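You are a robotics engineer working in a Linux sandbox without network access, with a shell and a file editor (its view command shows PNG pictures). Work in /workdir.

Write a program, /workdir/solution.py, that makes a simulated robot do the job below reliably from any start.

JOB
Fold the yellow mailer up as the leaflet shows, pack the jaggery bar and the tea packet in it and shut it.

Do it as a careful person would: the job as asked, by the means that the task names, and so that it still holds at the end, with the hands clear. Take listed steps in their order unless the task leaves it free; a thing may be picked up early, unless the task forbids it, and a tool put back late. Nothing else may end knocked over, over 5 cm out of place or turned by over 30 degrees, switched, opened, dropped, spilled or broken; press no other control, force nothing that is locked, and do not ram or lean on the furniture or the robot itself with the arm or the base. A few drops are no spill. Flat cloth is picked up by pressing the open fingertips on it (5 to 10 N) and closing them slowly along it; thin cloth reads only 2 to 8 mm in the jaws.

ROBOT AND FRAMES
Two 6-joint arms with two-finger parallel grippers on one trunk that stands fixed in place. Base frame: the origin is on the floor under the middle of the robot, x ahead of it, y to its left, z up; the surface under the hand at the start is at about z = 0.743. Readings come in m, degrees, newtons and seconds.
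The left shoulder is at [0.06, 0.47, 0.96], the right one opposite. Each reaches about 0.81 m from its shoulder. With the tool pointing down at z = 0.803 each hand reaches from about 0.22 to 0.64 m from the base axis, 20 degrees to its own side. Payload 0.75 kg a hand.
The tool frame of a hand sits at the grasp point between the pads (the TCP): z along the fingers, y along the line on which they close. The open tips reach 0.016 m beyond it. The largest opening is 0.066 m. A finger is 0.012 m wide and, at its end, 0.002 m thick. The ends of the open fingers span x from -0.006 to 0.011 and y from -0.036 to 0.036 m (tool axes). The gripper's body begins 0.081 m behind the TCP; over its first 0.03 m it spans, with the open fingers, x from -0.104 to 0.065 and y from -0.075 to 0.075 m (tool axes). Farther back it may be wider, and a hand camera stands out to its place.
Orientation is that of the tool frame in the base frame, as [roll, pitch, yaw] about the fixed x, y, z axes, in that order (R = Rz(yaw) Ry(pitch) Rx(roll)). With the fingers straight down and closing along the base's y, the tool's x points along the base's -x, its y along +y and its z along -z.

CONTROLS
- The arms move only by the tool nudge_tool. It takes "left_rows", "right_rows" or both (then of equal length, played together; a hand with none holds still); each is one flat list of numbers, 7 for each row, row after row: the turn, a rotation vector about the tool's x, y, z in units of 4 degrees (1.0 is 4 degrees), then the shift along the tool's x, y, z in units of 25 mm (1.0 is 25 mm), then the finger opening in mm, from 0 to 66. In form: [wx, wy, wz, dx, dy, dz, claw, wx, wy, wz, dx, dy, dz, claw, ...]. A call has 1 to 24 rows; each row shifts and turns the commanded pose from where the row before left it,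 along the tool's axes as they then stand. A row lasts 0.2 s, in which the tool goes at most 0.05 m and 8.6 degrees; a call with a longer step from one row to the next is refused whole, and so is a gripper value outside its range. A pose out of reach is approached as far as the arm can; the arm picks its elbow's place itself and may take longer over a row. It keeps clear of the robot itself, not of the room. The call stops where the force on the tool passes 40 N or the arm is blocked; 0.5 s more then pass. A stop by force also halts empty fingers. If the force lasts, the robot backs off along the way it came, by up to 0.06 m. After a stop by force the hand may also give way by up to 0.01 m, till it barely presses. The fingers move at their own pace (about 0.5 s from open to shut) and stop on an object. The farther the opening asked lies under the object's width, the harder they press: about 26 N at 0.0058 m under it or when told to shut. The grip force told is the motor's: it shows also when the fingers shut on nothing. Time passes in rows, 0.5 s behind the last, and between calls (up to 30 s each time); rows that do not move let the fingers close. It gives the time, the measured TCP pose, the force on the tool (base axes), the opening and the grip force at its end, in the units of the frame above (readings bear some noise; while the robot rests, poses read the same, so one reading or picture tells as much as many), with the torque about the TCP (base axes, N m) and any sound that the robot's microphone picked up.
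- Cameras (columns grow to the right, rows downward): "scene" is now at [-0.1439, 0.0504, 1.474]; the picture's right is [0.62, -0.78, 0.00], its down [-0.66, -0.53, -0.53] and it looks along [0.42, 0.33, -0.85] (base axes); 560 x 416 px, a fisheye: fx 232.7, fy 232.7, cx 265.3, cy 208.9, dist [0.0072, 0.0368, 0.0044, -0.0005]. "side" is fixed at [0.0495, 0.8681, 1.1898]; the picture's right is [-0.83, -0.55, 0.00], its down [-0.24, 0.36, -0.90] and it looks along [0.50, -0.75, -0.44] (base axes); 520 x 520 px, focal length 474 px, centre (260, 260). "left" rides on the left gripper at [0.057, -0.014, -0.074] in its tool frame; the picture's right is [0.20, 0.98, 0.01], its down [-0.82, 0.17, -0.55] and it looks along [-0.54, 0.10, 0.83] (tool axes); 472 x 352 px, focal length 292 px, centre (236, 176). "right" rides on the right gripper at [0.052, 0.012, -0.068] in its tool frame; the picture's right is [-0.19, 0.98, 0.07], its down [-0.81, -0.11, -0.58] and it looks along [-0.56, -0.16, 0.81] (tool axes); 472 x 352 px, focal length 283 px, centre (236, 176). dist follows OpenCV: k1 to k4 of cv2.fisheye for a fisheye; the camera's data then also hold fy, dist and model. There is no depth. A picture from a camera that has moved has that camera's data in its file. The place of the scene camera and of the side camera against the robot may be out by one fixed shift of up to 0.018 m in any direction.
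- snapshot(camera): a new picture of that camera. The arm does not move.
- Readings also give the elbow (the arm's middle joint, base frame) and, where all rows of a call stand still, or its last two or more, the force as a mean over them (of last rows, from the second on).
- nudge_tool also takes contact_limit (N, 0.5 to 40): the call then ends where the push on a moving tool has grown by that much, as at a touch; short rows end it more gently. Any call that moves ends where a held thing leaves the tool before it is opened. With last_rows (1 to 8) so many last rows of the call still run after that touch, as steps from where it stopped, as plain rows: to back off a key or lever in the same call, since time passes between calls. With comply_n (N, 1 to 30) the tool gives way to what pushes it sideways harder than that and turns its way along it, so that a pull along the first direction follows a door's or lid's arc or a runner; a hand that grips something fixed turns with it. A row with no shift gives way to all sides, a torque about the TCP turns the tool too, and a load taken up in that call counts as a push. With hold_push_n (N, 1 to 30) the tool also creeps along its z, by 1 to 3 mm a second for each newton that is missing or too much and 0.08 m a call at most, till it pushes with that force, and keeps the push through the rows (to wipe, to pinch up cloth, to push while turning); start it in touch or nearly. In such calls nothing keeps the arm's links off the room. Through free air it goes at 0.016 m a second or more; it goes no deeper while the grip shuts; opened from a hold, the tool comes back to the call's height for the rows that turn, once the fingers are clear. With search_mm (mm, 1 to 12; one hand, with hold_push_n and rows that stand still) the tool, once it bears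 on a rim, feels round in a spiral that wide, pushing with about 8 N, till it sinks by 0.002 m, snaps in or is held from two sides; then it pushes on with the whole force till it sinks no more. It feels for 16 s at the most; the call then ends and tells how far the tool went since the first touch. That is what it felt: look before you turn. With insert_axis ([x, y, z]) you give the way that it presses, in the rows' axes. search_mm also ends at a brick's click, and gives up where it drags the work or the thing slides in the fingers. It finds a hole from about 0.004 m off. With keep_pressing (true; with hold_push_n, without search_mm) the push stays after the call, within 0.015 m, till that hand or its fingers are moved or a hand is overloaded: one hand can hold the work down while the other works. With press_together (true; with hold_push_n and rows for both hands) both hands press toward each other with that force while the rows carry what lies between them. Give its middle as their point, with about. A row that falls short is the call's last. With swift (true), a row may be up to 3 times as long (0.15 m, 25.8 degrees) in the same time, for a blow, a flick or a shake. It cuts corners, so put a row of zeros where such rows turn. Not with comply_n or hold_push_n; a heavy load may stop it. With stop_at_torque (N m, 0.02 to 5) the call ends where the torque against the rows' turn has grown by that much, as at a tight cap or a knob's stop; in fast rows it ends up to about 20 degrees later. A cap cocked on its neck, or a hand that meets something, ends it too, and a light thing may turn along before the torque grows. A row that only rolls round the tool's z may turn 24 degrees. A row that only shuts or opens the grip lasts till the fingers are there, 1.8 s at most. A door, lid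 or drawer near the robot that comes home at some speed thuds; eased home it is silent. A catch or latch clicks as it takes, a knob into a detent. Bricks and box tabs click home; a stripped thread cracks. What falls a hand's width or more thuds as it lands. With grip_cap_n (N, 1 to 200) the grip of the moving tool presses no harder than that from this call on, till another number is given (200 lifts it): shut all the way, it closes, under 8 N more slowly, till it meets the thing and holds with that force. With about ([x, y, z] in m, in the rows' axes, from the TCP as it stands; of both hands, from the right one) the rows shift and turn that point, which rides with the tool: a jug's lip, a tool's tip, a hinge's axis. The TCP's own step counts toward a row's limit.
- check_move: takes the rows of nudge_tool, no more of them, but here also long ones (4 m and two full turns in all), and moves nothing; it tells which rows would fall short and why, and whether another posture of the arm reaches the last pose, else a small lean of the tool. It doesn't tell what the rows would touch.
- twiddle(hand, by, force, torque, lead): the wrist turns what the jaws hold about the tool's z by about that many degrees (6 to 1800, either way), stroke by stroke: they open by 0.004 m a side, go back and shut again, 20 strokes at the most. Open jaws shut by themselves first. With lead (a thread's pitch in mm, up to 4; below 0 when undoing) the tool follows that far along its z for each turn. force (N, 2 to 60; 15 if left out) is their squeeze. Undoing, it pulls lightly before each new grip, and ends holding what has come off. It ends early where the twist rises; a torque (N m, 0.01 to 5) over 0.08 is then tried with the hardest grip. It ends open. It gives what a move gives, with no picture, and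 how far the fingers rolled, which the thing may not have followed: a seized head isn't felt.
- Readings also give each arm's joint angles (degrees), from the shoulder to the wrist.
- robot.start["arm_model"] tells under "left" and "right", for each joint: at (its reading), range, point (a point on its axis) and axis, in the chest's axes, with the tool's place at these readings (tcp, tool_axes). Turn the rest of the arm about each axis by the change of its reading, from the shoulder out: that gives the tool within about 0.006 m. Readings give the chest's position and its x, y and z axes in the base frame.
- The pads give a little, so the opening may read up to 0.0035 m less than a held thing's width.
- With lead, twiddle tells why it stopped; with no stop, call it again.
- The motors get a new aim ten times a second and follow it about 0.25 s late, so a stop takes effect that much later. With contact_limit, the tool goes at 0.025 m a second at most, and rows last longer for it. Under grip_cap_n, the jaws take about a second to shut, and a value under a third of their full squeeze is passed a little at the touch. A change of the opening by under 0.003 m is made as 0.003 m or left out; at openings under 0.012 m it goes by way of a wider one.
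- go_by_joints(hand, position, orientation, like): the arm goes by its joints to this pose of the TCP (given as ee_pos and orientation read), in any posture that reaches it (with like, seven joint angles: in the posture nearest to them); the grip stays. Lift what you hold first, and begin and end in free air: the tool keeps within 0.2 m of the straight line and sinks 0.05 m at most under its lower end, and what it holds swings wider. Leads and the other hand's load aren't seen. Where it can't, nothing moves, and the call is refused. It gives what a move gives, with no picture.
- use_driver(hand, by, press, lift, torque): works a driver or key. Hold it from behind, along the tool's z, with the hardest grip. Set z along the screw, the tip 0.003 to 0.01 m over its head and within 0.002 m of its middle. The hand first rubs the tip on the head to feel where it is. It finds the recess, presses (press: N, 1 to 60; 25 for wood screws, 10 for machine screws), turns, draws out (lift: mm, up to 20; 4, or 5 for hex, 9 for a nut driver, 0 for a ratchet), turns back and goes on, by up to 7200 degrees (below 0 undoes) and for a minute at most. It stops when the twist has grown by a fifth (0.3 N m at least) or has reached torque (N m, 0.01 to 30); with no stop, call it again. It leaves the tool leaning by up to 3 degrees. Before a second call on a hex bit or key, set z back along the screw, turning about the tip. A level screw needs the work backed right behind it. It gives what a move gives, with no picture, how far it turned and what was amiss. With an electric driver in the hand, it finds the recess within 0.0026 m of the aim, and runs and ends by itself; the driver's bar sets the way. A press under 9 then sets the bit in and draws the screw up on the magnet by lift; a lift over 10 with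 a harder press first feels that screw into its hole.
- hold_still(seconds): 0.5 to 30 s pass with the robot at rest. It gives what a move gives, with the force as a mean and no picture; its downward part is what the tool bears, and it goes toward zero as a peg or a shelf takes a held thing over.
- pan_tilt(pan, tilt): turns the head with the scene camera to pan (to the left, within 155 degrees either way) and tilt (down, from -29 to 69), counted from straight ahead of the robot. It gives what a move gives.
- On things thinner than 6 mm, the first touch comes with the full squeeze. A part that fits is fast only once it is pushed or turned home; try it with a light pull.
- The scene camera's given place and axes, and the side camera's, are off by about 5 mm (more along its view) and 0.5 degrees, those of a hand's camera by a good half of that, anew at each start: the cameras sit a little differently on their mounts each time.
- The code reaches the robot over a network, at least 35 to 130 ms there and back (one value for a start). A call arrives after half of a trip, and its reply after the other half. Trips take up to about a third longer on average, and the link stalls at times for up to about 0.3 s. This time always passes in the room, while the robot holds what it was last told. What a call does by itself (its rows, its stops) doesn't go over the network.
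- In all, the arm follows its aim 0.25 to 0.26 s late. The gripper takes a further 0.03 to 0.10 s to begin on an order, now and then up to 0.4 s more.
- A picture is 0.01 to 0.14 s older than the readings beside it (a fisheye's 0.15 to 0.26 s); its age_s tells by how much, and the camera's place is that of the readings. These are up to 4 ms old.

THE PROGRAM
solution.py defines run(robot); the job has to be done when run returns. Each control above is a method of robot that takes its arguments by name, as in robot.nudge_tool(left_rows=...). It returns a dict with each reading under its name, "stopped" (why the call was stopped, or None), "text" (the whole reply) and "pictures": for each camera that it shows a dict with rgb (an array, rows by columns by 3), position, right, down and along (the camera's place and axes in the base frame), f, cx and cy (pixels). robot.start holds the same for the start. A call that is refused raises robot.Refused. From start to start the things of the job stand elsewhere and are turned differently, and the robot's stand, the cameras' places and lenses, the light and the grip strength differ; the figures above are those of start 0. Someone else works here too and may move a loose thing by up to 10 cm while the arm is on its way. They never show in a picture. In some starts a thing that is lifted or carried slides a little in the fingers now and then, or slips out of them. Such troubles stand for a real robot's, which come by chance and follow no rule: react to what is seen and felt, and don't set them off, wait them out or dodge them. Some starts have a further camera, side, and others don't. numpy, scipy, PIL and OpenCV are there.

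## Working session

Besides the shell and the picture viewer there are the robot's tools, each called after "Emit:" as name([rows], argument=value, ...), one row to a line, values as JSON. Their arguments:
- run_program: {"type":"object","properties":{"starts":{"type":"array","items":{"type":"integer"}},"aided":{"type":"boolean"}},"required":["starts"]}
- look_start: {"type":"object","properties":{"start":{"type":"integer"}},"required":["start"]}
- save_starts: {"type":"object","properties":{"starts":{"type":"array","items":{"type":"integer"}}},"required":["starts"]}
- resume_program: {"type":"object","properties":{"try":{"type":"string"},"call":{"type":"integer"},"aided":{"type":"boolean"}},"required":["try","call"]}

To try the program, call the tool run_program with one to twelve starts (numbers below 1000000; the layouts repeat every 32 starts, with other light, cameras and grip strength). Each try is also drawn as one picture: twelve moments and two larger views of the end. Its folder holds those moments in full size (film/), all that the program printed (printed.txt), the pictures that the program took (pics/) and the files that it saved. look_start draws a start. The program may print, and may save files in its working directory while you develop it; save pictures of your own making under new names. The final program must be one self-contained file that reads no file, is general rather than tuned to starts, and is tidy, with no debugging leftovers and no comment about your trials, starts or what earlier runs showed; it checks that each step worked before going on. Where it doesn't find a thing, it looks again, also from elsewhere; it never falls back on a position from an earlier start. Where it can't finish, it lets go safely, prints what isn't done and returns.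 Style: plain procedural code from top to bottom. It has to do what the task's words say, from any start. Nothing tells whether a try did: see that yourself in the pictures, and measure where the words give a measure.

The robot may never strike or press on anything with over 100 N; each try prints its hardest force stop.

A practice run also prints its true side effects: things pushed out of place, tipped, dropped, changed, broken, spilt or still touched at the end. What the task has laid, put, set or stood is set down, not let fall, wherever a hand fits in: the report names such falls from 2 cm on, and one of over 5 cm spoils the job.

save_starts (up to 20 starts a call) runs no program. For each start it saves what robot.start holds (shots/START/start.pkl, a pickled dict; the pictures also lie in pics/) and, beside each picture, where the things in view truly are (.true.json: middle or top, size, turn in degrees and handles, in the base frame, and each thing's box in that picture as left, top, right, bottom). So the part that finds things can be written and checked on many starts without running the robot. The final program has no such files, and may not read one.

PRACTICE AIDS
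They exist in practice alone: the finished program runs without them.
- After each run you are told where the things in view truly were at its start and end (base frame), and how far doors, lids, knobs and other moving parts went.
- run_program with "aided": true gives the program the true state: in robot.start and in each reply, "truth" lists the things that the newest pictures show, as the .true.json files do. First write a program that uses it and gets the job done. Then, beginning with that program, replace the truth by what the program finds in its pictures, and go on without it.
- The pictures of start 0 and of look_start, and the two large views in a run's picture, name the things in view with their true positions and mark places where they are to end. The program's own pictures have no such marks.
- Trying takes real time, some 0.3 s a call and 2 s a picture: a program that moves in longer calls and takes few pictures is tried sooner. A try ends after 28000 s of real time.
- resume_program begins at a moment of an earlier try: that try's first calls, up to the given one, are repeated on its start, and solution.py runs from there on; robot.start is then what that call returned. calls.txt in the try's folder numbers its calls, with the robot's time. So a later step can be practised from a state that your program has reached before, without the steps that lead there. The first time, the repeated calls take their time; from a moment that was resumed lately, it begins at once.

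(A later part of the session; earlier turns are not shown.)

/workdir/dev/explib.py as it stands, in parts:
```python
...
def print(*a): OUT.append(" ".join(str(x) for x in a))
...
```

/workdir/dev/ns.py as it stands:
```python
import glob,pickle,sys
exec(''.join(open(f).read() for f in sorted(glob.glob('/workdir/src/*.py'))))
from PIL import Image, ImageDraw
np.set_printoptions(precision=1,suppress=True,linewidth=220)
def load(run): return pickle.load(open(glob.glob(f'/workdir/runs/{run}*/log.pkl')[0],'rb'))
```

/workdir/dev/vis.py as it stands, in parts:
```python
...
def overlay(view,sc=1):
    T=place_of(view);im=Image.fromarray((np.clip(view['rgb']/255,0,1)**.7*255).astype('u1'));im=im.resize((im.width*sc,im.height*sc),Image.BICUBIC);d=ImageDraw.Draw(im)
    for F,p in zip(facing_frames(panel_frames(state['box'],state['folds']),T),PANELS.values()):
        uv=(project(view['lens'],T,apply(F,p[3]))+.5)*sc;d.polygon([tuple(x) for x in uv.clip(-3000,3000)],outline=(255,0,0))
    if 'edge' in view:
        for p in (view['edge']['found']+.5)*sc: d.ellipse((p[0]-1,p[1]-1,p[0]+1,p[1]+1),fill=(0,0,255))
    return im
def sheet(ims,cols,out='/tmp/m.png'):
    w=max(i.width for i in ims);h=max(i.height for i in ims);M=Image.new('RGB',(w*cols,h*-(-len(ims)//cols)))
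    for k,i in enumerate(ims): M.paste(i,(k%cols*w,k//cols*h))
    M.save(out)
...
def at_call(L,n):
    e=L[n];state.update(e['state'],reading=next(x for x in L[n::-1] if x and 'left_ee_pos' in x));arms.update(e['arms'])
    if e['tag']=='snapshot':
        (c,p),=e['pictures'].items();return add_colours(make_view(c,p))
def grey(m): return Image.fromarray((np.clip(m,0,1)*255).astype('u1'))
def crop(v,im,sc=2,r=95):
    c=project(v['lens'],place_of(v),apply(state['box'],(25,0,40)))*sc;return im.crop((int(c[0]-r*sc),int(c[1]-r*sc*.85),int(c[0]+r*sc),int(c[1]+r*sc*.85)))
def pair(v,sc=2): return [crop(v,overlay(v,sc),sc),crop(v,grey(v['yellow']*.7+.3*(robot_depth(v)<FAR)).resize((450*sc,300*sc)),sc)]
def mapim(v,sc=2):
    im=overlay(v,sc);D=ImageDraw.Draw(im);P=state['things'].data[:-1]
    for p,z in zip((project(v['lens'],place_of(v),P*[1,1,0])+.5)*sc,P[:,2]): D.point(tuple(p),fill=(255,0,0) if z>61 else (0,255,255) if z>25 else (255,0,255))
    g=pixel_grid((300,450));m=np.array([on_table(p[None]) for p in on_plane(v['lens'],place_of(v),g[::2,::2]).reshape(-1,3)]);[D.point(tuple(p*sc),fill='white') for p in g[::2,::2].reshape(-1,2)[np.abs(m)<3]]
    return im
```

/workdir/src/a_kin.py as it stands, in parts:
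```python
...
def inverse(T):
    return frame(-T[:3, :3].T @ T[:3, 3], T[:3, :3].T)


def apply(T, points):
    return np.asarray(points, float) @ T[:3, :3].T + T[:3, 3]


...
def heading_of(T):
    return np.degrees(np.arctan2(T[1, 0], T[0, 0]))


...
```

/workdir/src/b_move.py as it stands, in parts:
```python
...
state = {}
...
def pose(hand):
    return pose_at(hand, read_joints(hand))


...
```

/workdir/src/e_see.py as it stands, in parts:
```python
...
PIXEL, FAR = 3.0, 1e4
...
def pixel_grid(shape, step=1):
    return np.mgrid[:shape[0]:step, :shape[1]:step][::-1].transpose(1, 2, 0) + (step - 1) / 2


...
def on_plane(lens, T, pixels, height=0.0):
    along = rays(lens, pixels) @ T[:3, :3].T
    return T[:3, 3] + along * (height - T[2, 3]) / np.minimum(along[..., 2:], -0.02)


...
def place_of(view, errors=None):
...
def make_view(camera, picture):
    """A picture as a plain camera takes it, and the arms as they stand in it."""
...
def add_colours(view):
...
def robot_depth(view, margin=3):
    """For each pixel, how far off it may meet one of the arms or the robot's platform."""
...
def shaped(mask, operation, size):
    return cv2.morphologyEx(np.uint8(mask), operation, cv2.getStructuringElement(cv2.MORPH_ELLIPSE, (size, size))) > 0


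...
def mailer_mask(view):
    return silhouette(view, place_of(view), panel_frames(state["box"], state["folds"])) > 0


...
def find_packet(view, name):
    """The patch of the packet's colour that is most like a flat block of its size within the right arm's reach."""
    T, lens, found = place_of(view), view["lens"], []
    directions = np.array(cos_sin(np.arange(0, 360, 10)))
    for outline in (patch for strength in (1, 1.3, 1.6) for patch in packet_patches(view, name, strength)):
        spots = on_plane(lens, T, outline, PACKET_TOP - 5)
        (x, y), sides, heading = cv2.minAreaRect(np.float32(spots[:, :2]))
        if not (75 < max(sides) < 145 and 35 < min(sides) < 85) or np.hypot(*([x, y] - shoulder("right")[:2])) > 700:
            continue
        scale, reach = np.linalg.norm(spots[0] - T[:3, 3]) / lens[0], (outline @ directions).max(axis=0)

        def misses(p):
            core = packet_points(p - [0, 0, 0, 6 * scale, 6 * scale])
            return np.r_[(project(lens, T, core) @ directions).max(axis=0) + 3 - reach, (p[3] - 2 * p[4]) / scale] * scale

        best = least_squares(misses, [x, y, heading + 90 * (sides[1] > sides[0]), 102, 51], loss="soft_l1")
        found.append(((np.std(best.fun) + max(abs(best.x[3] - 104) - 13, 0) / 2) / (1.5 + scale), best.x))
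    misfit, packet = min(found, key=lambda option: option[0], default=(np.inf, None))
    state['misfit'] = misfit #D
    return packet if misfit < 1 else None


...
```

View /workdir/runs/061_start0/film.png

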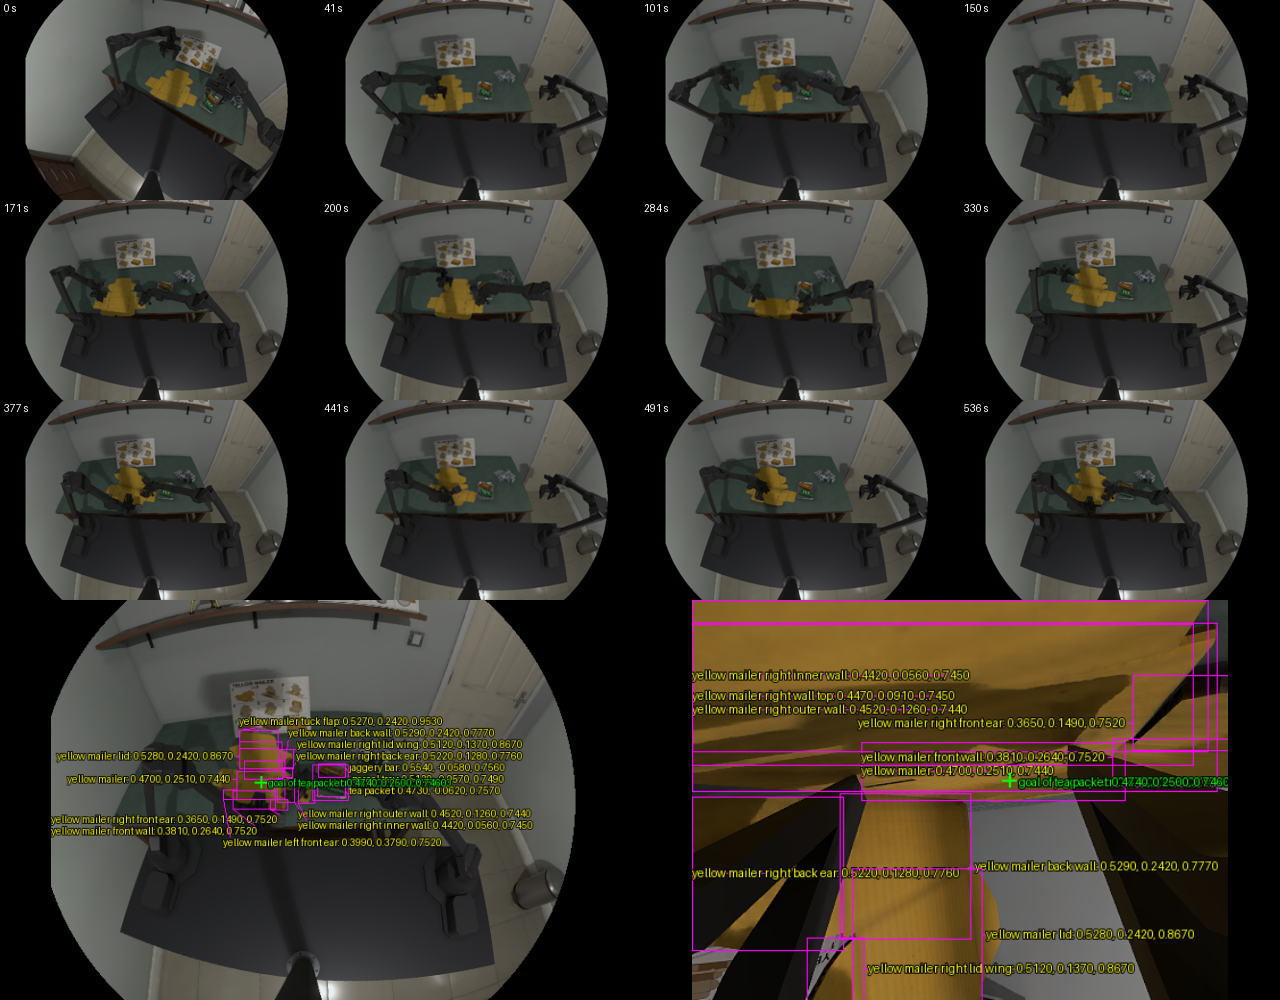

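```bash
cd /workdir/dev; python3 - <<'E'
from vis import *
L=load('061_start0')
for n in range(192,212):
    e=L[n]
    if 'left_ee_pos' in e:
        at_call(L,n)
        print(n,e['tag'],np.round(e['left_joint angles']),np.round((inverse(state['box'])@pose('left'))[:3,3]),np.round(e['left_ft_force']),str(e['stopped'])[:30])
print(L[206]['text'][:900])
for r in ('061_start9','061_start31','061_start3'):
    L=load(r)
    import re
    n=[int(l.split()[0]) for l in open(f'/workdir/runs/{r}/out.txt') if ' under ' in l][1]
    for k in (n-1,n):
        e=L[k];at_call(L,k);print(r,k,state['box'][:2,3].round(),np.round(e['left_joint angles']),np.round((inverse(state['box'])@pose('left'))[:3,3]),np.round(e['left_ft_force']))
E
```

```text
192 nudge_tool [ 56.  22.   0. 125. -75.  43.  64.] [-71. -18.  62.] [ 3. -4. -2.] None
193 nudge_tool [ 64.  20.   0. 135. -97.  33.  51.] [-121.  -73.   45.] [ 3. -2. -4.] None
195 nudge_tool [ 64.  20.   0. 135. -97.  33.  51.] [-123.  -73.   45.] [ 3. -3. -2.] None
196 nudge_tool [ 64.  20.   0. 135. -97.  33.  51.] [-123.  -73.   45.] [ 2. -3. -4.] None
198 nudge_tool [ 64.  20.   0. 135. -97.  33.  51.] [-122.  -74.   45.] [ 2. -3. -3.] None
199 nudge_tool [ 64.  20.   0. 135. -97.  33.  51.] [-122.  -74.   45.] [ 2. -4. -4.] None
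200 nudge_tool [ 64.  20.   0. 135. -97.  33.  51.] [-122.  -74.   45.] [ 1. -4. -3.] None
201 nudge_tool [  64.   27.    0.  135. -107.   33.   61.] [-125.  -72.   12.] [-1.  2.  3.] None
202 nudge_tool [  64.   27.    0.  135. -107.   33.   62.] [-124.  -72.   11.] [-1.  3.  2.] None
203 nudge_tool [  64.   26.    0.  135. -108.   33.   63.] [-123.  -75.   14.] [ 2. -3. -3.] None
204 nudge_tool [  64.   27.    0.  135. -107.   33.   63.] [-126.  -72.    9.] [0. 1. 5.] None
205 nudge_tool [  64.   26.    0.  135. -107.   33.   62.] [-123.  -74.   15.] [ 0.  0. -2.] None
206 nudge_tool [  64.   28.    0.  134. -108.   33.   62.] [-121.  -74.    9.] [-5.  3. 10.] stopped in row 7 (left hand): 
207 nudge_tool [  63.   27.    0.  134. -109.   34.   62.] [-115.  -74.   17.] [ 6. -2.  7.] None
208 nudge_tool [  66.   22.    0.  137. -100.   33.   56.] [-138.  -74.   33.] [ 2. -3. -4.] None
209 nudge_tool [  66.   22.    0.  137. -100.   33.   56.] [-138.  -74.   33.] [ 3. -3. -4.] None
210 nudge_tool [  66.   22.    0.  137. -100.   33.   56.] [-138.  -74.   33.] [ 2. -2. -4.] None
211 hold_still [  66.   22.    0.  137. -100.   33.   56.] [-138.  -74.   33.] [ 1. -4. -4.] None
time: 386.0
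left_ee_pos: [0.315, 0.1849, 0.7642]
left_orientation: [138.4, -0.9, 75.8]
left_ft_force: [-4.9, 3.1, 9.8]
left_torque: [0.15, 0.3, 0.02]
left_width: 0.0235
left_finger_force: 0.1
left_joint angles: [63.7, 27.5, 0.0, 134.4, -108.1, 32.7, 62.1]
left_elbow: [0.1451, 0.299, 1.199]
right_ee_pos: [0.4386, 0.1315, 0.7648]
right_orientation: [-177.2, 52.8, -106.7]
right_ft_force: [-0.6, -0.8, 5.5]
right_torque: [-0.05, -0.1, 0.04]
right_width: 0.0658
right_finger_force: 0.1
right_joint angles: [54.4, 64.5, 0.0, 55.5, 56.5, 14.7, -67.2]
right_elbow: [0.232, -0.229, 1.0361]
left joints allow a turn about the tool's z of: [10.0, -110.0]
chest position: [-0.0, -0.0001, 0.96]
chest axes: [[1.0, -0.0001, 0.0003], [0.0001, 1.0, 0.0], [-0.0003, 0.0, 1.0]]
head pan, tilt: [5.0, 55.0]
stops so far: 1, the hardest at 48 N
stopped in row 7 (left hand): the force on the tool passed its limit at 
061_start9 218 [473. 242.] [  58.   26.    0.  139. -119.   32.   72.] [-125.  -73.   13.] [ 2. -2. -5.]
061_start9 219 [473. 242.] [  56.   28.    0.  136. -121.   31.   71.] [-105.  -76.   10.] [-6.  3.  7.]
061_start31 176 [469. 184.] [ 69.  36.   0. 111. -73.  42.  40.] [-124.  -73.   13.] [-2.  3.  2.]
061_start31 177 [469. 184.] [ 67.  37.   0. 109. -74.  41.  39.] [-113.  -78.   10.] [-14.   6.  15.]
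061_start3 185 [469. 184.] [ 62.  24.   0. 105. -40.  45.   1.] [-107.  -74.   93.] [ 3. -3. -2.]
061_start3 186 [469. 184.] [ 62.  24.   0. 105. -40.  45.   1.] [-108.  -73.   93.] [ 3. -4. -2.]
```

```bash
cd /workdir; sed -n '6,100p' runs/061_start10/out.txt | cut -c1-110
```

```text
== 76 step 1 t 143
place [415. 95.] 28 room -4
84 drag [0 0] 0 l[31 50 5]f[-2 1 13] r[9 -195 5]f[0 -4 12]
86 drag [1 -9] -6 l[31 50 5]f[-4 -9 17] r[10 -195 5]f[-2 -9 16]
88 drag [-8 9] -7 l[27 50 5]f[9 0 5] r[41 -191 6]f[-5 -10 18]
96 drag [0 0] 0 l[32 50 5]f[-2 1 14] r[9 -194 5]f[-1 8 12]
98 drag [-8 5] -3 l[31 50 5]f[-9 -1 15] r[16 -200 6]f[-4 9 6]
100 drag [0 14] -8 l[32 48 5]f[-1 4 18] r[45 -206 6]f[-5 3 6]
108 drag [0 0] 0 l[31 51 5]f[-2 0 15] r[10 -194 6]f[2 11 15]
110 drag [-6 4] -3 l[31 51 5]f[-10 1 18] r[14 -199 6]f[-3 11 6]
112 drag [0 14] -7 l[28 44 5]f[6 4 7] r[32 -201 6]f[-8 -3 16]
114 drag [13 13] -6 l[17 32 4]f[7 2 5] r[44 -204 7]f[-11 -3 18]
122 drag [0 0] -0 l[30 49 5]f[-2 1 19] r[10 -194 6]f[7 8 14]
124 drag [-4 7] -3 l[30 49 4]f[-6 6 17] r[11 -194 6]f[-12 -6 17]
126 drag [5 9] -4 l[26 45 5]f[5 2 5] r[17 -196 7]f[-11 -4 18]
128 drag [14 5] -3 l[16 40 4]f[8 0 6] r[20 -199 7]f[-12 -1 16]
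130 drag [14 1] -3 l[0 36 4]f[7 -1 6] r[21 -201 7]f[-5 1 15]
138 drag [0 0] -0 l[31 48 4]f[-2 4 15] r[11 -194 7]f[3 0 13]
140 drag [-5 4] -0 l[31 48 4]f[-10 12 20] r[12 -194 7]f[-11 -3 17]
142 drag [3 4] -2 l[31 47 4]f[-6 12 17] r[12 -194 7]f[-14 -2 18]
144 drag [11 -1] -2 l[26 47 4]f[6 -2 7] r[12 -195 8]f[5 5 7]
146 drag [8 -5] -2 l[13 50 4]f[7 -5 4] r[12 -195 7]f[10 2 6]
148 drag [9 -7] -2 l[0 55 3]f[5 -5 3] r[12 -195 7]f[8 0 8]
!! 150 the mailer does not go where it is led raise_back_wall:1471 bring_to:1238
== 155 step 1 t 223
158 look 0.9 back:-0
place [400. 65.] 35 room -4
164 drag [0 0] 0 l[31 49 3]f[1 0 18] r[13 -195 7]f[14 3 13]
166 drag [-6 6] -1 l[31 48 3]f[-7 12 20] r[12 -195 7]f[-13 -1 18]
168 drag [2 3] -1 l[32 46 4]f[-5 14 22] r[13 -195 7]f[-11 -1 17]
170 drag [11 1] -2 l[29 46 4]f[5 -2 5] r[13 -196 8]f[5 3 7]
172 drag [8 -3] -2 l[18 48 4]f[5 -5 7] r[12 -196 7]f[9 2 8]
174 drag [12 -9] -2 l[2 54 3]f[3 -3 2] r[10 -196 7]f[11 1 7]
182 drag [-1 0] -0 l[31 49 3]f[-1 2 13] r[11 -197 7]f[11 -1 14]
184 drag [4 0] -1 l[29 51 3]f[3 -6 4] r[10 -196 7]f[11 -1 7]
186 drag [6 -2] -1 l[23 53 3]f[3 -4 2] r[9 -196 7]f[11 0 5]
188 drag [6 -3] -2 l[16 56 3]f[3 -6 4] r[7 -195 7]f[10 -1 5]
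190 drag [7 -3] -2 l[7 59 2]f[5 -6 3] r[6 -194 7]f[10 -1 6]
198 drag [0 0] -0 l[31 49 3]f[0 -1 19] r[13 -194 6]f[10 3 14]
200 drag [2 -1] -1 l[30 50 3]f[3 -6 4] r[12 -194 7]f[11 1 7]
202 drag [4 -2] -1 l[28 51 3]f[4 -6 4] r[11 -194 6]f[10 1 6]
204 drag [5 -3] -1 l[23 54 3]f[4 -6 3] r[12 -194 6]f[6 -1 7]
206 drag [5 -4] -1 l[17 57 3]f[4 -6 4] r[11 -194 6]f[6 -2 7]
208 drag [4 -3] -1 l[11 60 2]f[5 -5 6] r[11 -194 6]f[8 -4 8]
210 drag [3 -1] -1 l[6 61 2]f[3 -4 4] r[11 -193 6]f[9 -4 7]
222 pried w62.8 [-0.7 -4.7 1.2] l[174 103 15]f[-6 13 20] M[3 -5 -1] Lw=28
228 look 0.9 Lw=8
239 under l[195 69 23]f[-3 10 7] r[-12 -59 10]f[0 0 24] B=3 Lw=23
240 forked l[68 77 134]f[2 -3 -5] B=76 lid=8 Lw=11
243 look 1.0 back:32 B=30 lid=1
260 pressed 27 l[8 71 34]f[9 -5 28] B=154 Lbe=-46 Rbe=-51
263 look 1.0 back:93 Lbe=-24 Rbe=-28
== 264 step 2 t 390
267 look 1.0 front:-1 B=93
place [510. 170.] 0 room 1
!! 268 a pose was out of reach raise_front_wall:1517 bring_to:1233 carry:1220 hold_wall:1199 approach:1044 tra
== 271 step 2 t 410
273 look 1.0 front:-0
place [510. 170.] 0 room 1
280 held w1.9 l[58 70 49]f[-6 0 2] M[146 33 -32] B=91 Lbe=-7 Lw=8
283 look 0.9 Lbe=-16
296 pried w59.4 [-0.7 -0.1 -0.2] l[-81 3 13]f[-11 9 27] M[4 -1 1] F=24
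301 look 0.9 F=6
313 under l[-109 -72 9]f[-5 4 4] r[-6 -109 10]f[4 3 16]
316 pinched w1.9 l[-85 -74 28]f[-2 -2 4] M[2 0 0] F=47
== 322 step 3 t 508 F=50 B=87
325 look 0.8 back:85
place [520. -15.] 28 room 2
tight -57
!! 325 a pose is out of the left arm's reach close_left_side:1620 carry:1220 hold_wall:1199 approach:1044 trav
== 326 step 3 t 523
327 look 0.9 left outer:3 left top:-1 left inner:-2
place [520. -15.] 28 room 2
tight -57
!! 327 a pose is out of the left arm's reach close_left_side:1620 carry:1220 hold_wall:1199 approach:1044 trav
== 328 step 3 t 529
329 look 0.9 left outer:3 left top:-1 left inner:-3
place [520. -15.] 28 room 2
tight -57
!! 329 a pose is out of the left arm's reach close_left_side:1620 carry:1220 hold_wall:1199 approach:1044 trav
end 3 t 529
```

```bash
cd /workdir/dev; python3 - <<'E'
from vis import *
L=load('061_start10')
last=None
for n,e in enumerate(L):
    tr={t['name']:t for t in e.get('truth',[])}
    if 'tea packet' in tr:
        p=np.array(tr['tea packet']['centre'][:2])*1000
        if last is None or np.linalg.norm(p-last)>3: print(n,e['tag'],p,e['state']['box'][:2,3].round(),round(heading_of(e['state']['box'])));last=p
ims=[]
sn=[n for n,e in enumerate(L) if e['tag']=='snapshot' and 'scene' in e['pictures'] and n>70]
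print(sn[:30])
for n in (74,):
    at_call(L,n+1);S=dict(state);v=at_call(L,n);state.update({k:S[k] for k in('things','edges','box')});ims.append(mapim(v).crop((200,100,750,600)))
for n in (sn[8],):
    at_call(L,n+1);S=dict(state);v=at_call(L,n);state.update({k:S[k] for k in('things','edges','box')});ims.append(mapim(v).crop((200,100,750,600)))
sheet(ims,2)
E
```

```text
0 start [339. -70.] [380. 100.] 0
173 nudge_tool [330. -76.] [471.  77.] 31
183 nudge_tool [325. -78.] [452.  69.] 32
185 nudge_tool [320. -80.] [447.  70.] 31
187 nudge_tool [314. -83.] [441.  70.] 31
189 nudge_tool [309. -85.] [433.  68.] 32
199 nudge_tool [305. -86.] [424.  68.] 32
203 nudge_tool [302. -88.] [420.  67.] 32
207 nudge_tool [298. -91.] [415.  66.] 33
209 nudge_tool [294. -92.] [409.  65.] 34
[74, 75, 77, 81, 84, 86, 88, 90, 93, 96, 98, 100, 102, 105, 108, 110, 112, 114, 116, 119, 122, 124, 126, 128, 130, 132, 135, 138, 140, 142]
```

View /tmp/m.png

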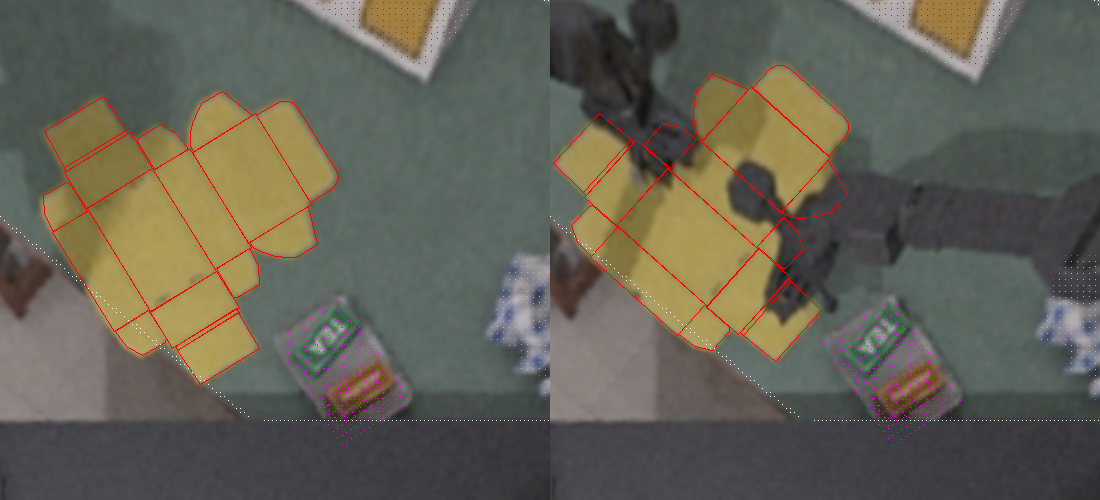

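```bash
cd /workdir; cat dev/d.sh dev/dry.py dev/why.py dev/lay.py; time dev/d.sh $(seq 0 31) 2>/dev/null | cut -c1-260
```

```text
#!/bin/sh
cd /workdir/dev; export OMP_NUM_THREADS=1 OPENBLAS_NUM_THREADS=1; timeout 570 python3 dry.py "$@" | sed -E -e 's/\[(370 170|465 185|400 165)\] 0\/([89]|1[0-9])//g; s/\[385 55\] 175\/9//; s/\[380 150\] -5\/1.//; s/\[360 50\] 90\/9//g; s/ +/ /g'
# dry.py layouts... : the whole program on ideal kinematics; prints places, tight spots, near collisions
import sys,pickle,glob,numpy as np,traceback,time
from scipy.spatial.transform import Rotation
SRC=compile(''.join(open(f).read().strip('\n')+'\n\n\n' for f in sorted(glob.glob('/workdir/src/*.py'))),'solution.py','exec');M=pickle.load(open('/workdir/dev/maps.pkl','rb'))
def dry(s):
    g={};exec(SRC,g);out=[];st,arms=g['state'],g['arms'];near={};T=[0]
    class Fake:
        start=pickle.load(open(f'/workdir/shots/{s}/start.pkl','rb'));Refused=ValueError
        def __getattr__(s,n): return lambda **a: dict(st['reading'],stopped=None,text='heard: click')
    def play(tracks,free=False,**o):
        r=st['reading']=dict(st['reading']);n=max(map(len,tracks.values()));T[0]+=n*.2+.7
        where=next(f'{f.name}:{f.lineno}' for f in traceback.extract_stack()[::-1] if f.filename=='solution.py' and f.name not in('move','move_together','work','travel','go_to_posture','approach','withdraw','let_go','grip','settle','pin','park'))
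        for i in range(n):
            for h,t in tracks.items():
                q,w,p=t[min(i,len(t)-1)];j=np.degrees(np.abs(q-arms[h]['q']).max())
                if j>25: near[where,h[0]+'jump']=min(-j,near.get((where,h[0]+'jump'),0))
                arms[h].update(q=q,opening=w,push=np.array(p),goal=g['pose_at'](h,q))
                P=g['chain'](h,q)[0];r[h+'_ee_pos']=(P[:3,3]-16*P[:3,2])/1000;r[h+'_orientation']=Rotation.from_matrix(P[:3,:3]).as_euler('xyz',degrees=True)
                r[h+'_joint angles']=np.insert(np.degrees(q),2,0);r[h+'_width']=w/1000
                if 0 and where.split(':')[0] not in ('fold_flap','leave_flap','roll_side','survey','fold_lid_flaps'): near[where.split(':')[0],h[0]+'up']=0
            B={h:g['arm_balls'](h,arms[h]['q'],arms[h]['opening']) for h in arms};(a,ra),(b,rb)=B.values()
            for k,d,lim in [('arms',(np.linalg.norm(a[0][:,None]-b[0],axis=2)-ra[:,None]-rb).min(),12)]+[x for h in tracks for x in(('plat',g['platform_gap'](*B[h]),18),('thing',g['things_gap'](*B[h]) if 'pack' not in where else 9,0))]:
                if d<lim: near[where,k]=min(d,near.get((where,k),99))
        if any(f.name in('go_to_posture','slide_to') for f in traceback.extract_stack()) and not any(arms[h]['push'].any() for h in tracks) and len(tracks)==1:
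            for h in tracks:
                c,r=B[h];d=(g['cKDTree'](g['mailer_points'](st['box'],st['folds'])).query(c[0])[0]-r).min()
                if d<12: near[where,'card']=min(d,near.get((where,'card'),99))
    def check(c,t):
        if not c and ('reach' in t or 'room' in t): raise g['Trouble'](t)
    nop=lambda *a,**k:None
    def say(*a):
        t=' '.join(' '.join(map(str,a)).split()).replace('.','').replace('[ ','[').replace('place ','').replace(' room ','/')
        if 'slid' not in t: out.append(t)
    g.update(play=play,check=check,look=nop,st=nop,say=say,ints=nop,found=nop,take=nop,map_table=nop,find_packet=lambda v,n:M[s]['packets'][n],lies_there=lambda *a:True)
    g['begin'](Fake());st.update(M[s]);st['packets']=dict(st['packets']);t0=time.time()
    try:
        g['survey']()
        for k,(_,f) in enumerate(g['STEPS'][1:]): out.append(f'|{k+1}');f()
    except Exception as e: out.append('!! '+repr(e)+' '.join(f'{f.name}:{f.lineno}' for f in traceback.extract_tb(sys.exc_info()[2])[1:4]))
    return f'{s}: '+' '.join(out)+f' t{T[0]:.0f} cpu{time.time()-t0:.0f}'+'\n    '*bool(near)+'; '.join(f'{w} {k} {d:.0f}' for (w,k),d in near.items())
if __name__=='__main__':
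    import multiprocessing as mp
    for r in mp.Pool(2).imap(dry,[int(a) for a in sys.argv[1:]] or range(32)): print(r,flush=True)
from ns import *
import types
M=pickle.load(open('maps.pkl','rb'))
def setup(s,**folds):
    begin(types.SimpleNamespace(start=pickle.load(open(f'/workdir/shots/{s}/start.pkl','rb'))));state.update(M[s]);state['folds'].update({k.replace('_',' '):v for k,v in folds.items()})
def parts(hand,poses,opening=66):
    q,m=follow(hand,poses);c,r=arm_balls(hand,q,opening);t=poses[:,:3,3]
    lo=np.degrees(q-JOINT_RANGE[:,0]);hi=np.degrees(JOINT_RANGE[:,1]-q);a=np.minimum(lo,hi);i,j=np.unravel_index(a.argmin(),a.shape)
    return f'{hand[0]}(m{m:.0f} q{j+1}@{i}={np.degrees(q[i,j]):.0f} pl{platform_gap(c,r)-22:.0f} th{min(things_gap(c,r)-5,99):.0f} tb{min(on_table(t[t[:,2]<10])-30,99):.0f})'
def why(tasks,*places):
    for p in places:
        b=flat_frame(*p);P=apply(b,mailer_points(np.eye(4),state['folds']))
        print(p,f'card th{min(things_gap(P,12),99):.0f} pl{platform_gap(P,10):.0f} tb{on_table(apply(b,PANELS["floor"][3]))+5:.0f}',*[parts(h,b@densely([x[0] for x in w]),max(x[1] for x in w)) for h,w in tasks])
def plot(ss):
    import matplotlib;matplotlib.use('Agg')
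from ns import *
import json
def truth(s):
    tr={}
    for c in('scene','left','right','side'):
        try:
            d=json.load(open(f'/workdir/shots/{s}/pics/000_{c}.true.json'))
            for t in (d if isinstance(d,list) else d['things']): tr[t['name']]=t
        except FileNotFoundError: pass
    return tr
if __name__=='__main__':
  P=rim_points(np.eye(4),{})[0][::4]
  for s in range(32):
    tr=truth(s);m=tr['yellow mailer'];n=tr.get('napkin');a,b=[np.array(tr[k]['centre']) for k in('tea packet','jaggery bar')];t=tr.get('parcel tray',dict(centre=(a+b)/2,size=[.127,.191],yaw=90+np.degrees(np.arctan2(*(a-b)[1::-1]))))
    T=flat_frame(t['centre'][0]*1000,t['centre'][1]*1000,t['yaw']);hs=np.array(t['size'][:2])*500
    o=[]
    for x,h in((340,0),(400,0),(400,-15),(400,20)):
        for y in range(400,-10,-10):
            Q=apply(inverse(T)@flat_frame(x,y,h),P)[:,:2]
            if np.linalg.norm(np.maximum(np.abs(Q)-hs,0),axis=1).min()<15: break
        o.append(y+10)
    print(s,(np.array(m['centre'][:2])*1000).astype(int),int(m['yaw']+90),'tray',T[:2,3].astype(int),int(t['yaw']),o,n and (np.array(n['centre'][:2])*1000).astype(int))
def obstacles(s):
    tr=truth(s);a,b=[np.array(tr[k]['centre']) for k in('tea packet','jaggery bar')]
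    tr.setdefault('parcel tray',dict(centre=(a+b)/2,size=[.127,.191,.012],yaw=90+np.degrees(np.arctan2(*(a-b)[1::-1]))))
    P=[np.array([(675+z*.3,y,z) for y in range(-200,500,12) for z in range(0,300,12)])]
    for k in('parcel tray','tea packet','jaggery bar'):
        t=tr[k];h=np.array(t['size'])*500
        P.append(apply(flat_frame(t['centre'][0]*1000,t['centre'][1]*1000,t['yaw']),np.mgrid[-h[0]:h[0]:14j,-h[1]:h[1]:14j,2:2*h[2]+3:2j].reshape(3,-1).T))
    return np.vstack(P)
0: |1 [340 170] 0/7 tight 4 |2 [465 260] -14/0 |3 [355 210] -7/8 |4 [385 130] 175/4 |5 |6 [390 35] 97/-4 grasp 25 5 grasp 10 6 |7 [390 35] 97/-4 t679 cpu32
 raise_front_wall:1533 ljump -28; raise_front_wall:1534 ljump -28; pack:1719 card 10
1: |1 |2 |3 [415 165] 0/9 |4 |5 |6 grasp 0 7 grasp 0 7 |7 t666 cpu4
2: |1 |2 |3 [415 165] 0/9 |4 |5 |6 grasp 0 7 grasp 0 7 |7 t659 cpu3
3: |1 |2 |3 [415 165] 0/9 |4 |5 |6 grasp 0 7 grasp 0 7 |7 t655 cpu3
4: |1 |2 |3 [415 165] 0/9 |4 |5 |6 grasp 0 7 grasp 0 7 |7 t657 cpu3
5: |1 |2 |3 [415 165] 0/9 |4 |5 |6 grasp 0 7 grasp 0 7 |7 t665 cpu3
6: |1 |2 |3 [415 165] 0/9 |4 |5 |6 grasp 0 7 grasp 0 7 |7 t655 cpu3
7: |1 [370 170] 7/8 |2 |3 [415 165] 0/9 |4 |5 |6 grasp 0 7 grasp 0 7 |7 t659 cpu3
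8: |1 [310 200] 0/3 |2 [465 260] -14/-2 |3 [355 225] -7/7 |4 [385 130] 175/4 |5 |6 [330 65] 111/6 grasp 0 7 grasp 0 7 |7 [330 65] 111/6 t666 cpu32
 raise_front_wall:1533 ljump -28; raise_front_wall:1534 ljump -28
9: |1 [310 200] 0/4 |2 [465 245] -14/2 |3 [355 210] -7/8 |4 [385 115] 175/5 |5 |6 [360 50] 111/4 grasp 10 6 grasp 0 7 |7 [360 50] 111/4 t668 cpu32
 raise_front_wall:1533 ljump -26; raise_front_wall:1534 ljump -25
10: |1 [370 185] 21/4 |2 [465 200] 0/9 |3 [400 210] 0/9 |4 [415 70] -178/8 |5 |6 grasp 0 7 grasp 0 7 |7 t673 cpu9
11: |1 |2 |3 [415 165] 0/9 |4 |5 |6 grasp 0 7 grasp 0 7 |7 t658 cpu4
12: |1 |2 |3 [415 165] 0/9 |4 |5 |6 grasp 0 7 grasp 0 7 |7 t645 cpu3
13: |1 |2 |3 [415 165] 0/9 |4 |5 |6 grasp 0 7 grasp 0 7 |7 t665 cpu3
14: |1 [385 170] 7/12 |2 |3 [415 165] 0/9 |4 |5 |6 grasp 0 7 grasp 0 7 |7 t657 cpu4
15: |1 |2 |3 [415 165] 0/9 |4 |5 |6 [375 35] 90/12 grasp 0 7 grasp 0 7 |7 [375 35] 90/12 t656 cpu3
16: |1 |2 |3 [415 165] 0/9 |4 |5 |6 grasp 0 7 grasp 0 7 |7 t670 cpu3
17: |1 |2 |3 [415 165] 0/9 |4 |5 |6 grasp 0 7 grasp 0 7 |7 t656 cpu3
18: |1 [370 200] 7/10 |2 |3 [415 165] 0/9 |4 |5 |6 grasp 0 7 grasp 0 7 |7 t645 cpu3
19: |1 [370 200] 7/11 |2 |3 [415 165] 0/9 |4 |5 |6 grasp 0 7 grasp 0 7 |7 t654 cpu4
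20: |1 |2 |3 [415 165] 0/9 |4 |5 |6 grasp 0 7 grasp 0 7 |7 t667 cpu3
21: |1 [325 170] 0/9 |2 |3 [400 180] -7/9 |4 |5 |6 grasp 0 7 grasp 0 7 |7 t647 cpu3
22: |1 |2 |3 [415 165] 0/9 |4 |5 |6 grasp 0 7 grasp 0 7 |7 t667 cpu3
23: |1 [355 170] 0/10 |2 |3 [400 165] -7/9 |4 |5 |6 grasp 0 7 grasp 0 7 |7 t655 cpu4
24: |1 tight -8 |2 |3 [415 165] 0/9 |4 |5 |6 [375 35] 90/12 grasp 0 7 grasp 0 7 |7 [375 35] 90/12 t667 cpu5
25: |1 [355 170] 0/9 tight 8 |2 |3 [415 180] 0/9 |4 |5 |6 grasp 0 7 grasp 0 7 |7 t668 cpu4
26: |1 |2 |3 [415 165] 0/9 |4 |5 |6 grasp 0 7 grasp 0 7 |7 t647 cpu4
27: |1 |2 |3 [415 165] 0/9 |4 |5 |6 grasp 0 7 grasp 0 7 |7 t657 cpu4
28: |1 tight 7 |2 [465 230] -7/6 |3 [385 165] -7/11 |4 |5 |6 [375 35] 48/12 grasp 8 6 grasp 1 7 |7 [375 35] 48/12 t657 cpu10
29: |1 |2 |3 [415 165] 0/9 |4 |5 |6 grasp 0 7 grasp 0 7 |7 t677 cpu4
30: |1 [325 155] 0/9 |2 |3 [415 180] 0/9 |4 |5 |6 grasp 0 7 grasp 0 7 |7 t651 cpu3
31: |1 [370 170] 14/13 tight 2 |2 |3 [415 165] 0/9 |4 |5 |6 grasp 0 7 grasp 0 7 |7 t671 cpu5
real	1m52.032s
user	3m28.860s
sys	0m1.279s
```

```bash
cd /workdir; tail -n 22 runs/061_start9/out.txt | cut -c1-120; grep -h "look.*lid:" runs/06[01]_start{3,31,2,24}/out.txt | grep -v "lid:-" | cut -c1-80; cd dev; python3 - <<'E'
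from vis import *
L=load('061_start9')
at_call(L,486);S=dict(state);v=at_call(L,485);state.update({k:S[k] for k in('folds','box')});ims=pair(v)
L=load('061_start28')
sn=[n for n,e in enumerate(L) if e['tag']=='snapshot' and 'right' in e['pictures'] and n>300];print(sn)
v=at_call(L,sn[2]);print(state['packets']);ims+=[overlay(v),grey(sum(((v['warm']+v['cold']<-.22*s)&(v['warm']<-.04*s))/3 for s in(1,1.3,1.6)))]
print(find_packet(v,'tea packet'),state['misfit'],state['colours'])
sheet(ims,2)
E
```

```text
place [345. 65.] 90 room -3
455 held w1.9 l[-59 29 37]f[-1 -1 12] M[17 11 -18]
458 look 0.7 M[-2 -3 -1]
468 half l[-3 -1 138]f[5 3 3] r[-47 -2 71]f[-2 4 20] M[-2 1 0] lid=41
473 look 0.6 lid:42 B=91 tuck=64
475 steered l[-5 0 137]f[4 2 4] r[-38 0 114]f[-8 4 3] tuck=115
476 tucked l[-29 -1 106]f[5 2 3] r[-53 2 79]f[-2 -1 2] M[2 1 0] lid=67 tuck=111
479 pressed l[-37 -1 70]f[5 2 16] M[2 1 0] lid=91 tuck=88
485 look 0.7 lid:82
!! 485 the lid does not stay shut shut_lid:1803
== 486 step 7 t 926
487 look 0.7 lid:82 tuck:94
489 look 0.7 M[1 -17 0]
493 look 0.7 M[1 -17 0]
!! 493 the mailer does not stay put shut_lid:1794 approach:1049
== 496 step 7 t 937
498 look 0.7 lid:81 tuck:95
500 look 0.7 M[1 -8 0]
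502 pressed l[-32 10 70]f[5 3 17] M[0 -8 0]
508 look 0.7 lid:82
!! 508 the lid does not stay shut shut_lid:1803
end 7 t 976
334 look 0.9 lid:0 Lw=0
427 look 0.9 M[3 -1 1] lid:42 B=91
439 look 0.7 lid:97
326 look 0.9 lid:1 Lw=1
426 look 0.9 M[2 -3 1] lid:40 lid=38 tuck=65
438 look 0.8 lid:91
441 look 0.8 M[2 -3 1] lid:42 lid=40
454 look 0.8 lid:91
456 look 0.7 lid:39 tuck:62 B=91 tuck=63
468 look 0.7 M[-3 1 0] lid:90
[389, 391, 405, 408, 411, 414, 417, 420, 423, 426, 429, 436, 439, 442, 445, 448, 451, 454, 457, 460, 467, 470, 473, 476, 479, 482, 485, 488, 491]
{'tea packet': array([501.5, -89.4,  12.2,  97. ,  47.6])}
None 1.2382459410739115 {'scene': (array([0.9, 1. , 0.9], dtype=float32), np.float64(1.198484182357788)), 'left': (array([0.9, 1. , 0.9], dtype=float32), np.float64(0.8538055419921875)), 'right': (array([0.9, 1. , 1. ], dtype=float32), np.float64(1.007840871810913))}
```

View /tmp/m.png

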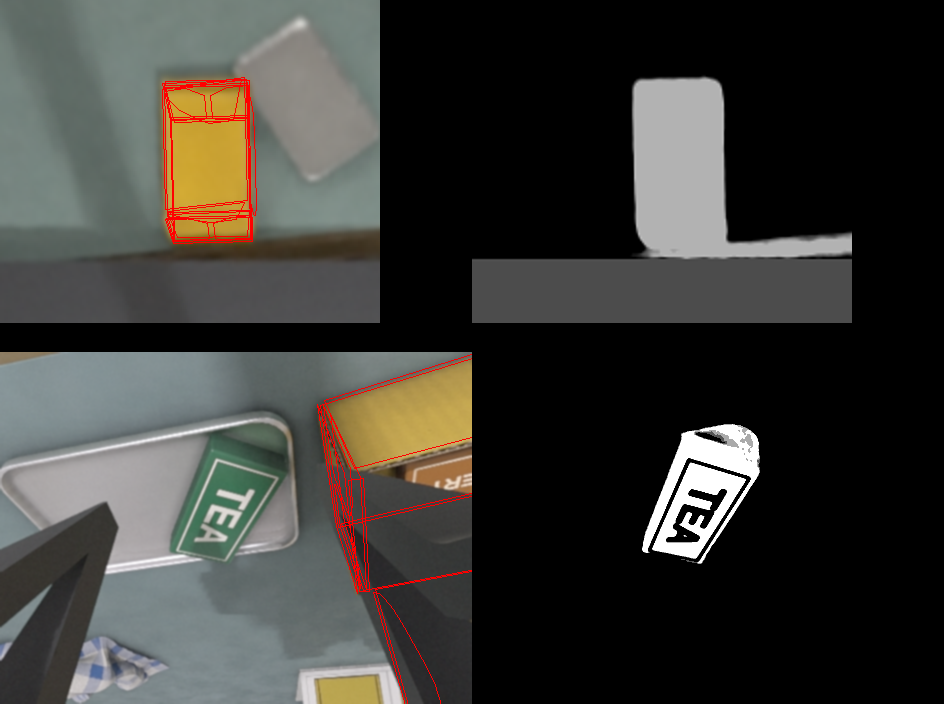

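```bash
cd /workdir/dev; python3 - <<'E'
from vis import *
import glob,os
for r in sorted(glob.glob('/workdir/runs/06[01]_start*')):
    L=load(os.path.basename(r));o=[]
    for cam in('scene','left','right'):
        sn=[n for n,e in enumerate(L) if e['tag']=='snapshot' and cam in e['pictures'] and n>(74 if cam=='scene' else 0) and n<len(L)-1]
        A=[];B=[]
        for n in sn[::max(len(sn)//6,1)]:
            at_call(L,max(n+1,76));S=dict(state);AR=dict(arms);e=L[n];state['reading']=next(x for x in L[n::-1] if 'left_ee_pos' in x);v=add_colours(make_view(cam,e['pictures'][cam]))
            m=mailer_mask(v);y=(v['yellow']>.5)&(robot_depth(v)==FAR);h=np.degrees(np.arctan2(v['warm'],-v['cold']))
            sp=on_plane(v['lens'],place_of(v),pixel_grid(v['shape']));near=np.linalg.norm(sp[...,:2]-[330,150],axis=-1)<260
            for p in state['packets'].values():
                if p is not None: near&=np.linalg.norm(sp[...,:2]-p[:2],axis=-1)>110
            A.append(h[y&shaped(m,cv2.MORPH_ERODE,5)]);B.append(h[y&near&~shaped(m,cv2.MORPH_DILATE,15)])
        A=np.concatenate(A);B=np.concatenate(B)
        o.append(f"{cam[0]} {np.percentile(A,[2,50,98]).round().astype(int)} vs {np.percentile(np.r_[B,0],[10,50,90]).round().astype(int)}n{len(B)}")
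    print(r[14:],*o)
E
```

```text
060_start0 s [21 24 30] vs [56 63 70]n8418 l [26 29 33] vs [43 46 54]n994 r [24 26 30] vs [33 65 70]n454
060_start10 s [21 24 30] vs [0 0 0]n0 l [21 23 29] vs [22 24 29]n20808 r [21 25 32] vs [23 26 33]n6239
060_start24 s [23 30 36] vs [53 66 85]n9664 l [27 30 34] vs [34 37 52]n1149 r [29 32 36] vs [0 0 0]n0
060_start28 s [19 22 27] vs [39 41 43]n421 l [25 27 32] vs [42 49 54]n2419 r [21 23 27] vs [30 39 43]n7696
060_start3 s [32 37 42] vs [0 0 0]n0 l [34 38 42] vs [44 62 83]n1834 r [27 30 34] vs [36 45 57]n2406
060_start8 s [25 29 34] vs [0 0 0]n0 l [22 25 28] vs [36 46 60]n2829 r [21 23 27] vs [36 42 48]n3879
061_start0 s [21 24 30] vs [56 63 69]n6289 l [26 29 33] vs [43 46 54]n1012 r [24 26 30] vs [34 66 70]n408
061_start10 s [21 25 30] vs [74 79 84]n429 l [21 24 28] vs [52 54 62]n484 r [23 25 29] vs [54 60 69]n217
061_start2 s [17 23 32] vs [0 0 0]n0 l [23 25 30] vs [35 39 45]n91 r [21 24 29] vs [17 36 37]n5
061_start28 s [17 21 31] vs [39 41 43]n403 l [25 27 32] vs [42 49 54]n2182 r [19 23 46] vs [29 35 45]n8338
061_start3 s [10 15 21] vs [0 0 0]n0 l [11 14 19] vs [39 41 41]n11 r [13 17 22] vs [44 46 49]n1295
061_start31 s [10 15 21] vs [0 0 0]n0 l [11 14 19] vs [39 41 41]n11 r [13 17 22] vs [44 46 49]n1295
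061_start8 s [25 29 34] vs [0 0 0]n0 l [22 25 28] vs [38 59 63]n4263 r [21 23 27] vs [35 41 48]n3102
061_start9 s [17 21 28] vs [39 43 49]n2506 l [17 19 22] vs [43 47 53]n494 r [14 21 27] vs [0 0 0]n0
```

```bash
cd /workdir/dev; cat ed.py; cat > evp.py <<'E'
# evp.py runs : find_packet on the logged close views
from vis import *
import glob,os,sys
for r in sorted(sum((glob.glob(f'/workdir/runs/{a}*') for a in sys.argv[1:]),[])):
    L=load(os.path.basename(r));o=[];tr={}
    for n,e in enumerate(L):
        if not e: continue
        tr.update({t['name']:t for t in e.get('truth',[])})
        if e['tag']=='snapshot' and 'right' in e['pictures'] and e['state']['step']==6 and L[n-1]['tag']=='hold_still' and len(o)<4:
            v=at_call(L,n);name=list(state['packets'])[0];p=find_packet(v,name);t=tr[name]
            o.append(f"{name[0]} {state['misfit']:.2f} "+('-' if p is None else str(np.r_[p[:2]-apply(state['gauge'],np.array(t['centre'])*1000)[:2],(p[2]-t['yaw']+90)%180-90,p[3:]-np.array(t['size'][:2])*1000].round().astype(int))))
    if o: print(r[14:],*o)
E
python3 evp.py 058 060 061; sed -i 's/for strength in (1, 1.3, 1.6) for/for strength in np.geomspace(1, 3.2, 7) for/' ../src/e_see.py; echo; python3 evp.py 058 060 061
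```

```text
import glob
def _f(a):
    fs=[f for f in glob.glob('/workdir/src/*.py') if a in open(f).read()];assert len(fs)==1,(a,fs);return fs[0]
def sub(a,b,new):
    f=_f(a);s=open(f).read();i=s.index(a);j=s.index(b,i) if b else len(s);open(f,'w').write(s[:i]+new+s[j:])
def rep(a,b):
    f=_f(a);s=open(f).read();open(f,'w').write(s.replace(a,b))
058_start5 j 0.32 [-1 -1  0 -3 -2]
060_start24 j 0.25 [-2  0 -1 -3 -2] t 0.26 [-1  0 -1 -3 -3]
061_start2 j 0.16 [-3 -1 -1 -7 -4] t 0.49 [-4 -1  0 -4 -2]
061_start28 j 0.34 [ 0  0  0 -8 -4] t 1.24 - t 0.96 [ 0  1 -1  1 -3] t 1.25 -
061_start3 j 0.19 [-2  0  1 -4 -2] t 0.65 [-4 -1  0 -2 -2]
061_start31 j 0.19 [-2  0  1 -4 -2] t 0.65 [-4 -1  0 -2 -2]
061_start9 j 0.73 [ 0  0  1 -6 -5] t 0.37 [ 0 -1  1 -4 -2]

058_start5 j 0.39 [-1 -1  0 -3 -2]
060_start24 j 0.25 [-2  0 -1 -3 -2] t 0.25 [-1  0 -1 -3 -3]
061_start2 j 0.21 [-3 -1  0 -6 -3] t 0.13 [-3 -1  0 -7 -3]
061_start28 j 0.34 [ 0  0  0 -8 -4] t 0.44 [ 2  1 -1 -9 -4] t 0.68 [  1  -1  -5 -16  -7] t 0.55 [  2   0  -2 -10  -4]
061_start3 j 0.26 [-2  0  1 -4 -2] t 0.13 [-2 -1  0 -7 -2]
061_start31 j 0.26 [-2  0  1 -4 -2] t 0.13 [-2 -1  0 -7 -2]
061_start9 j 0.66 [-1  0  0 -6 -5] t 0.34 [-1 -1  1 -4 -2]
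```

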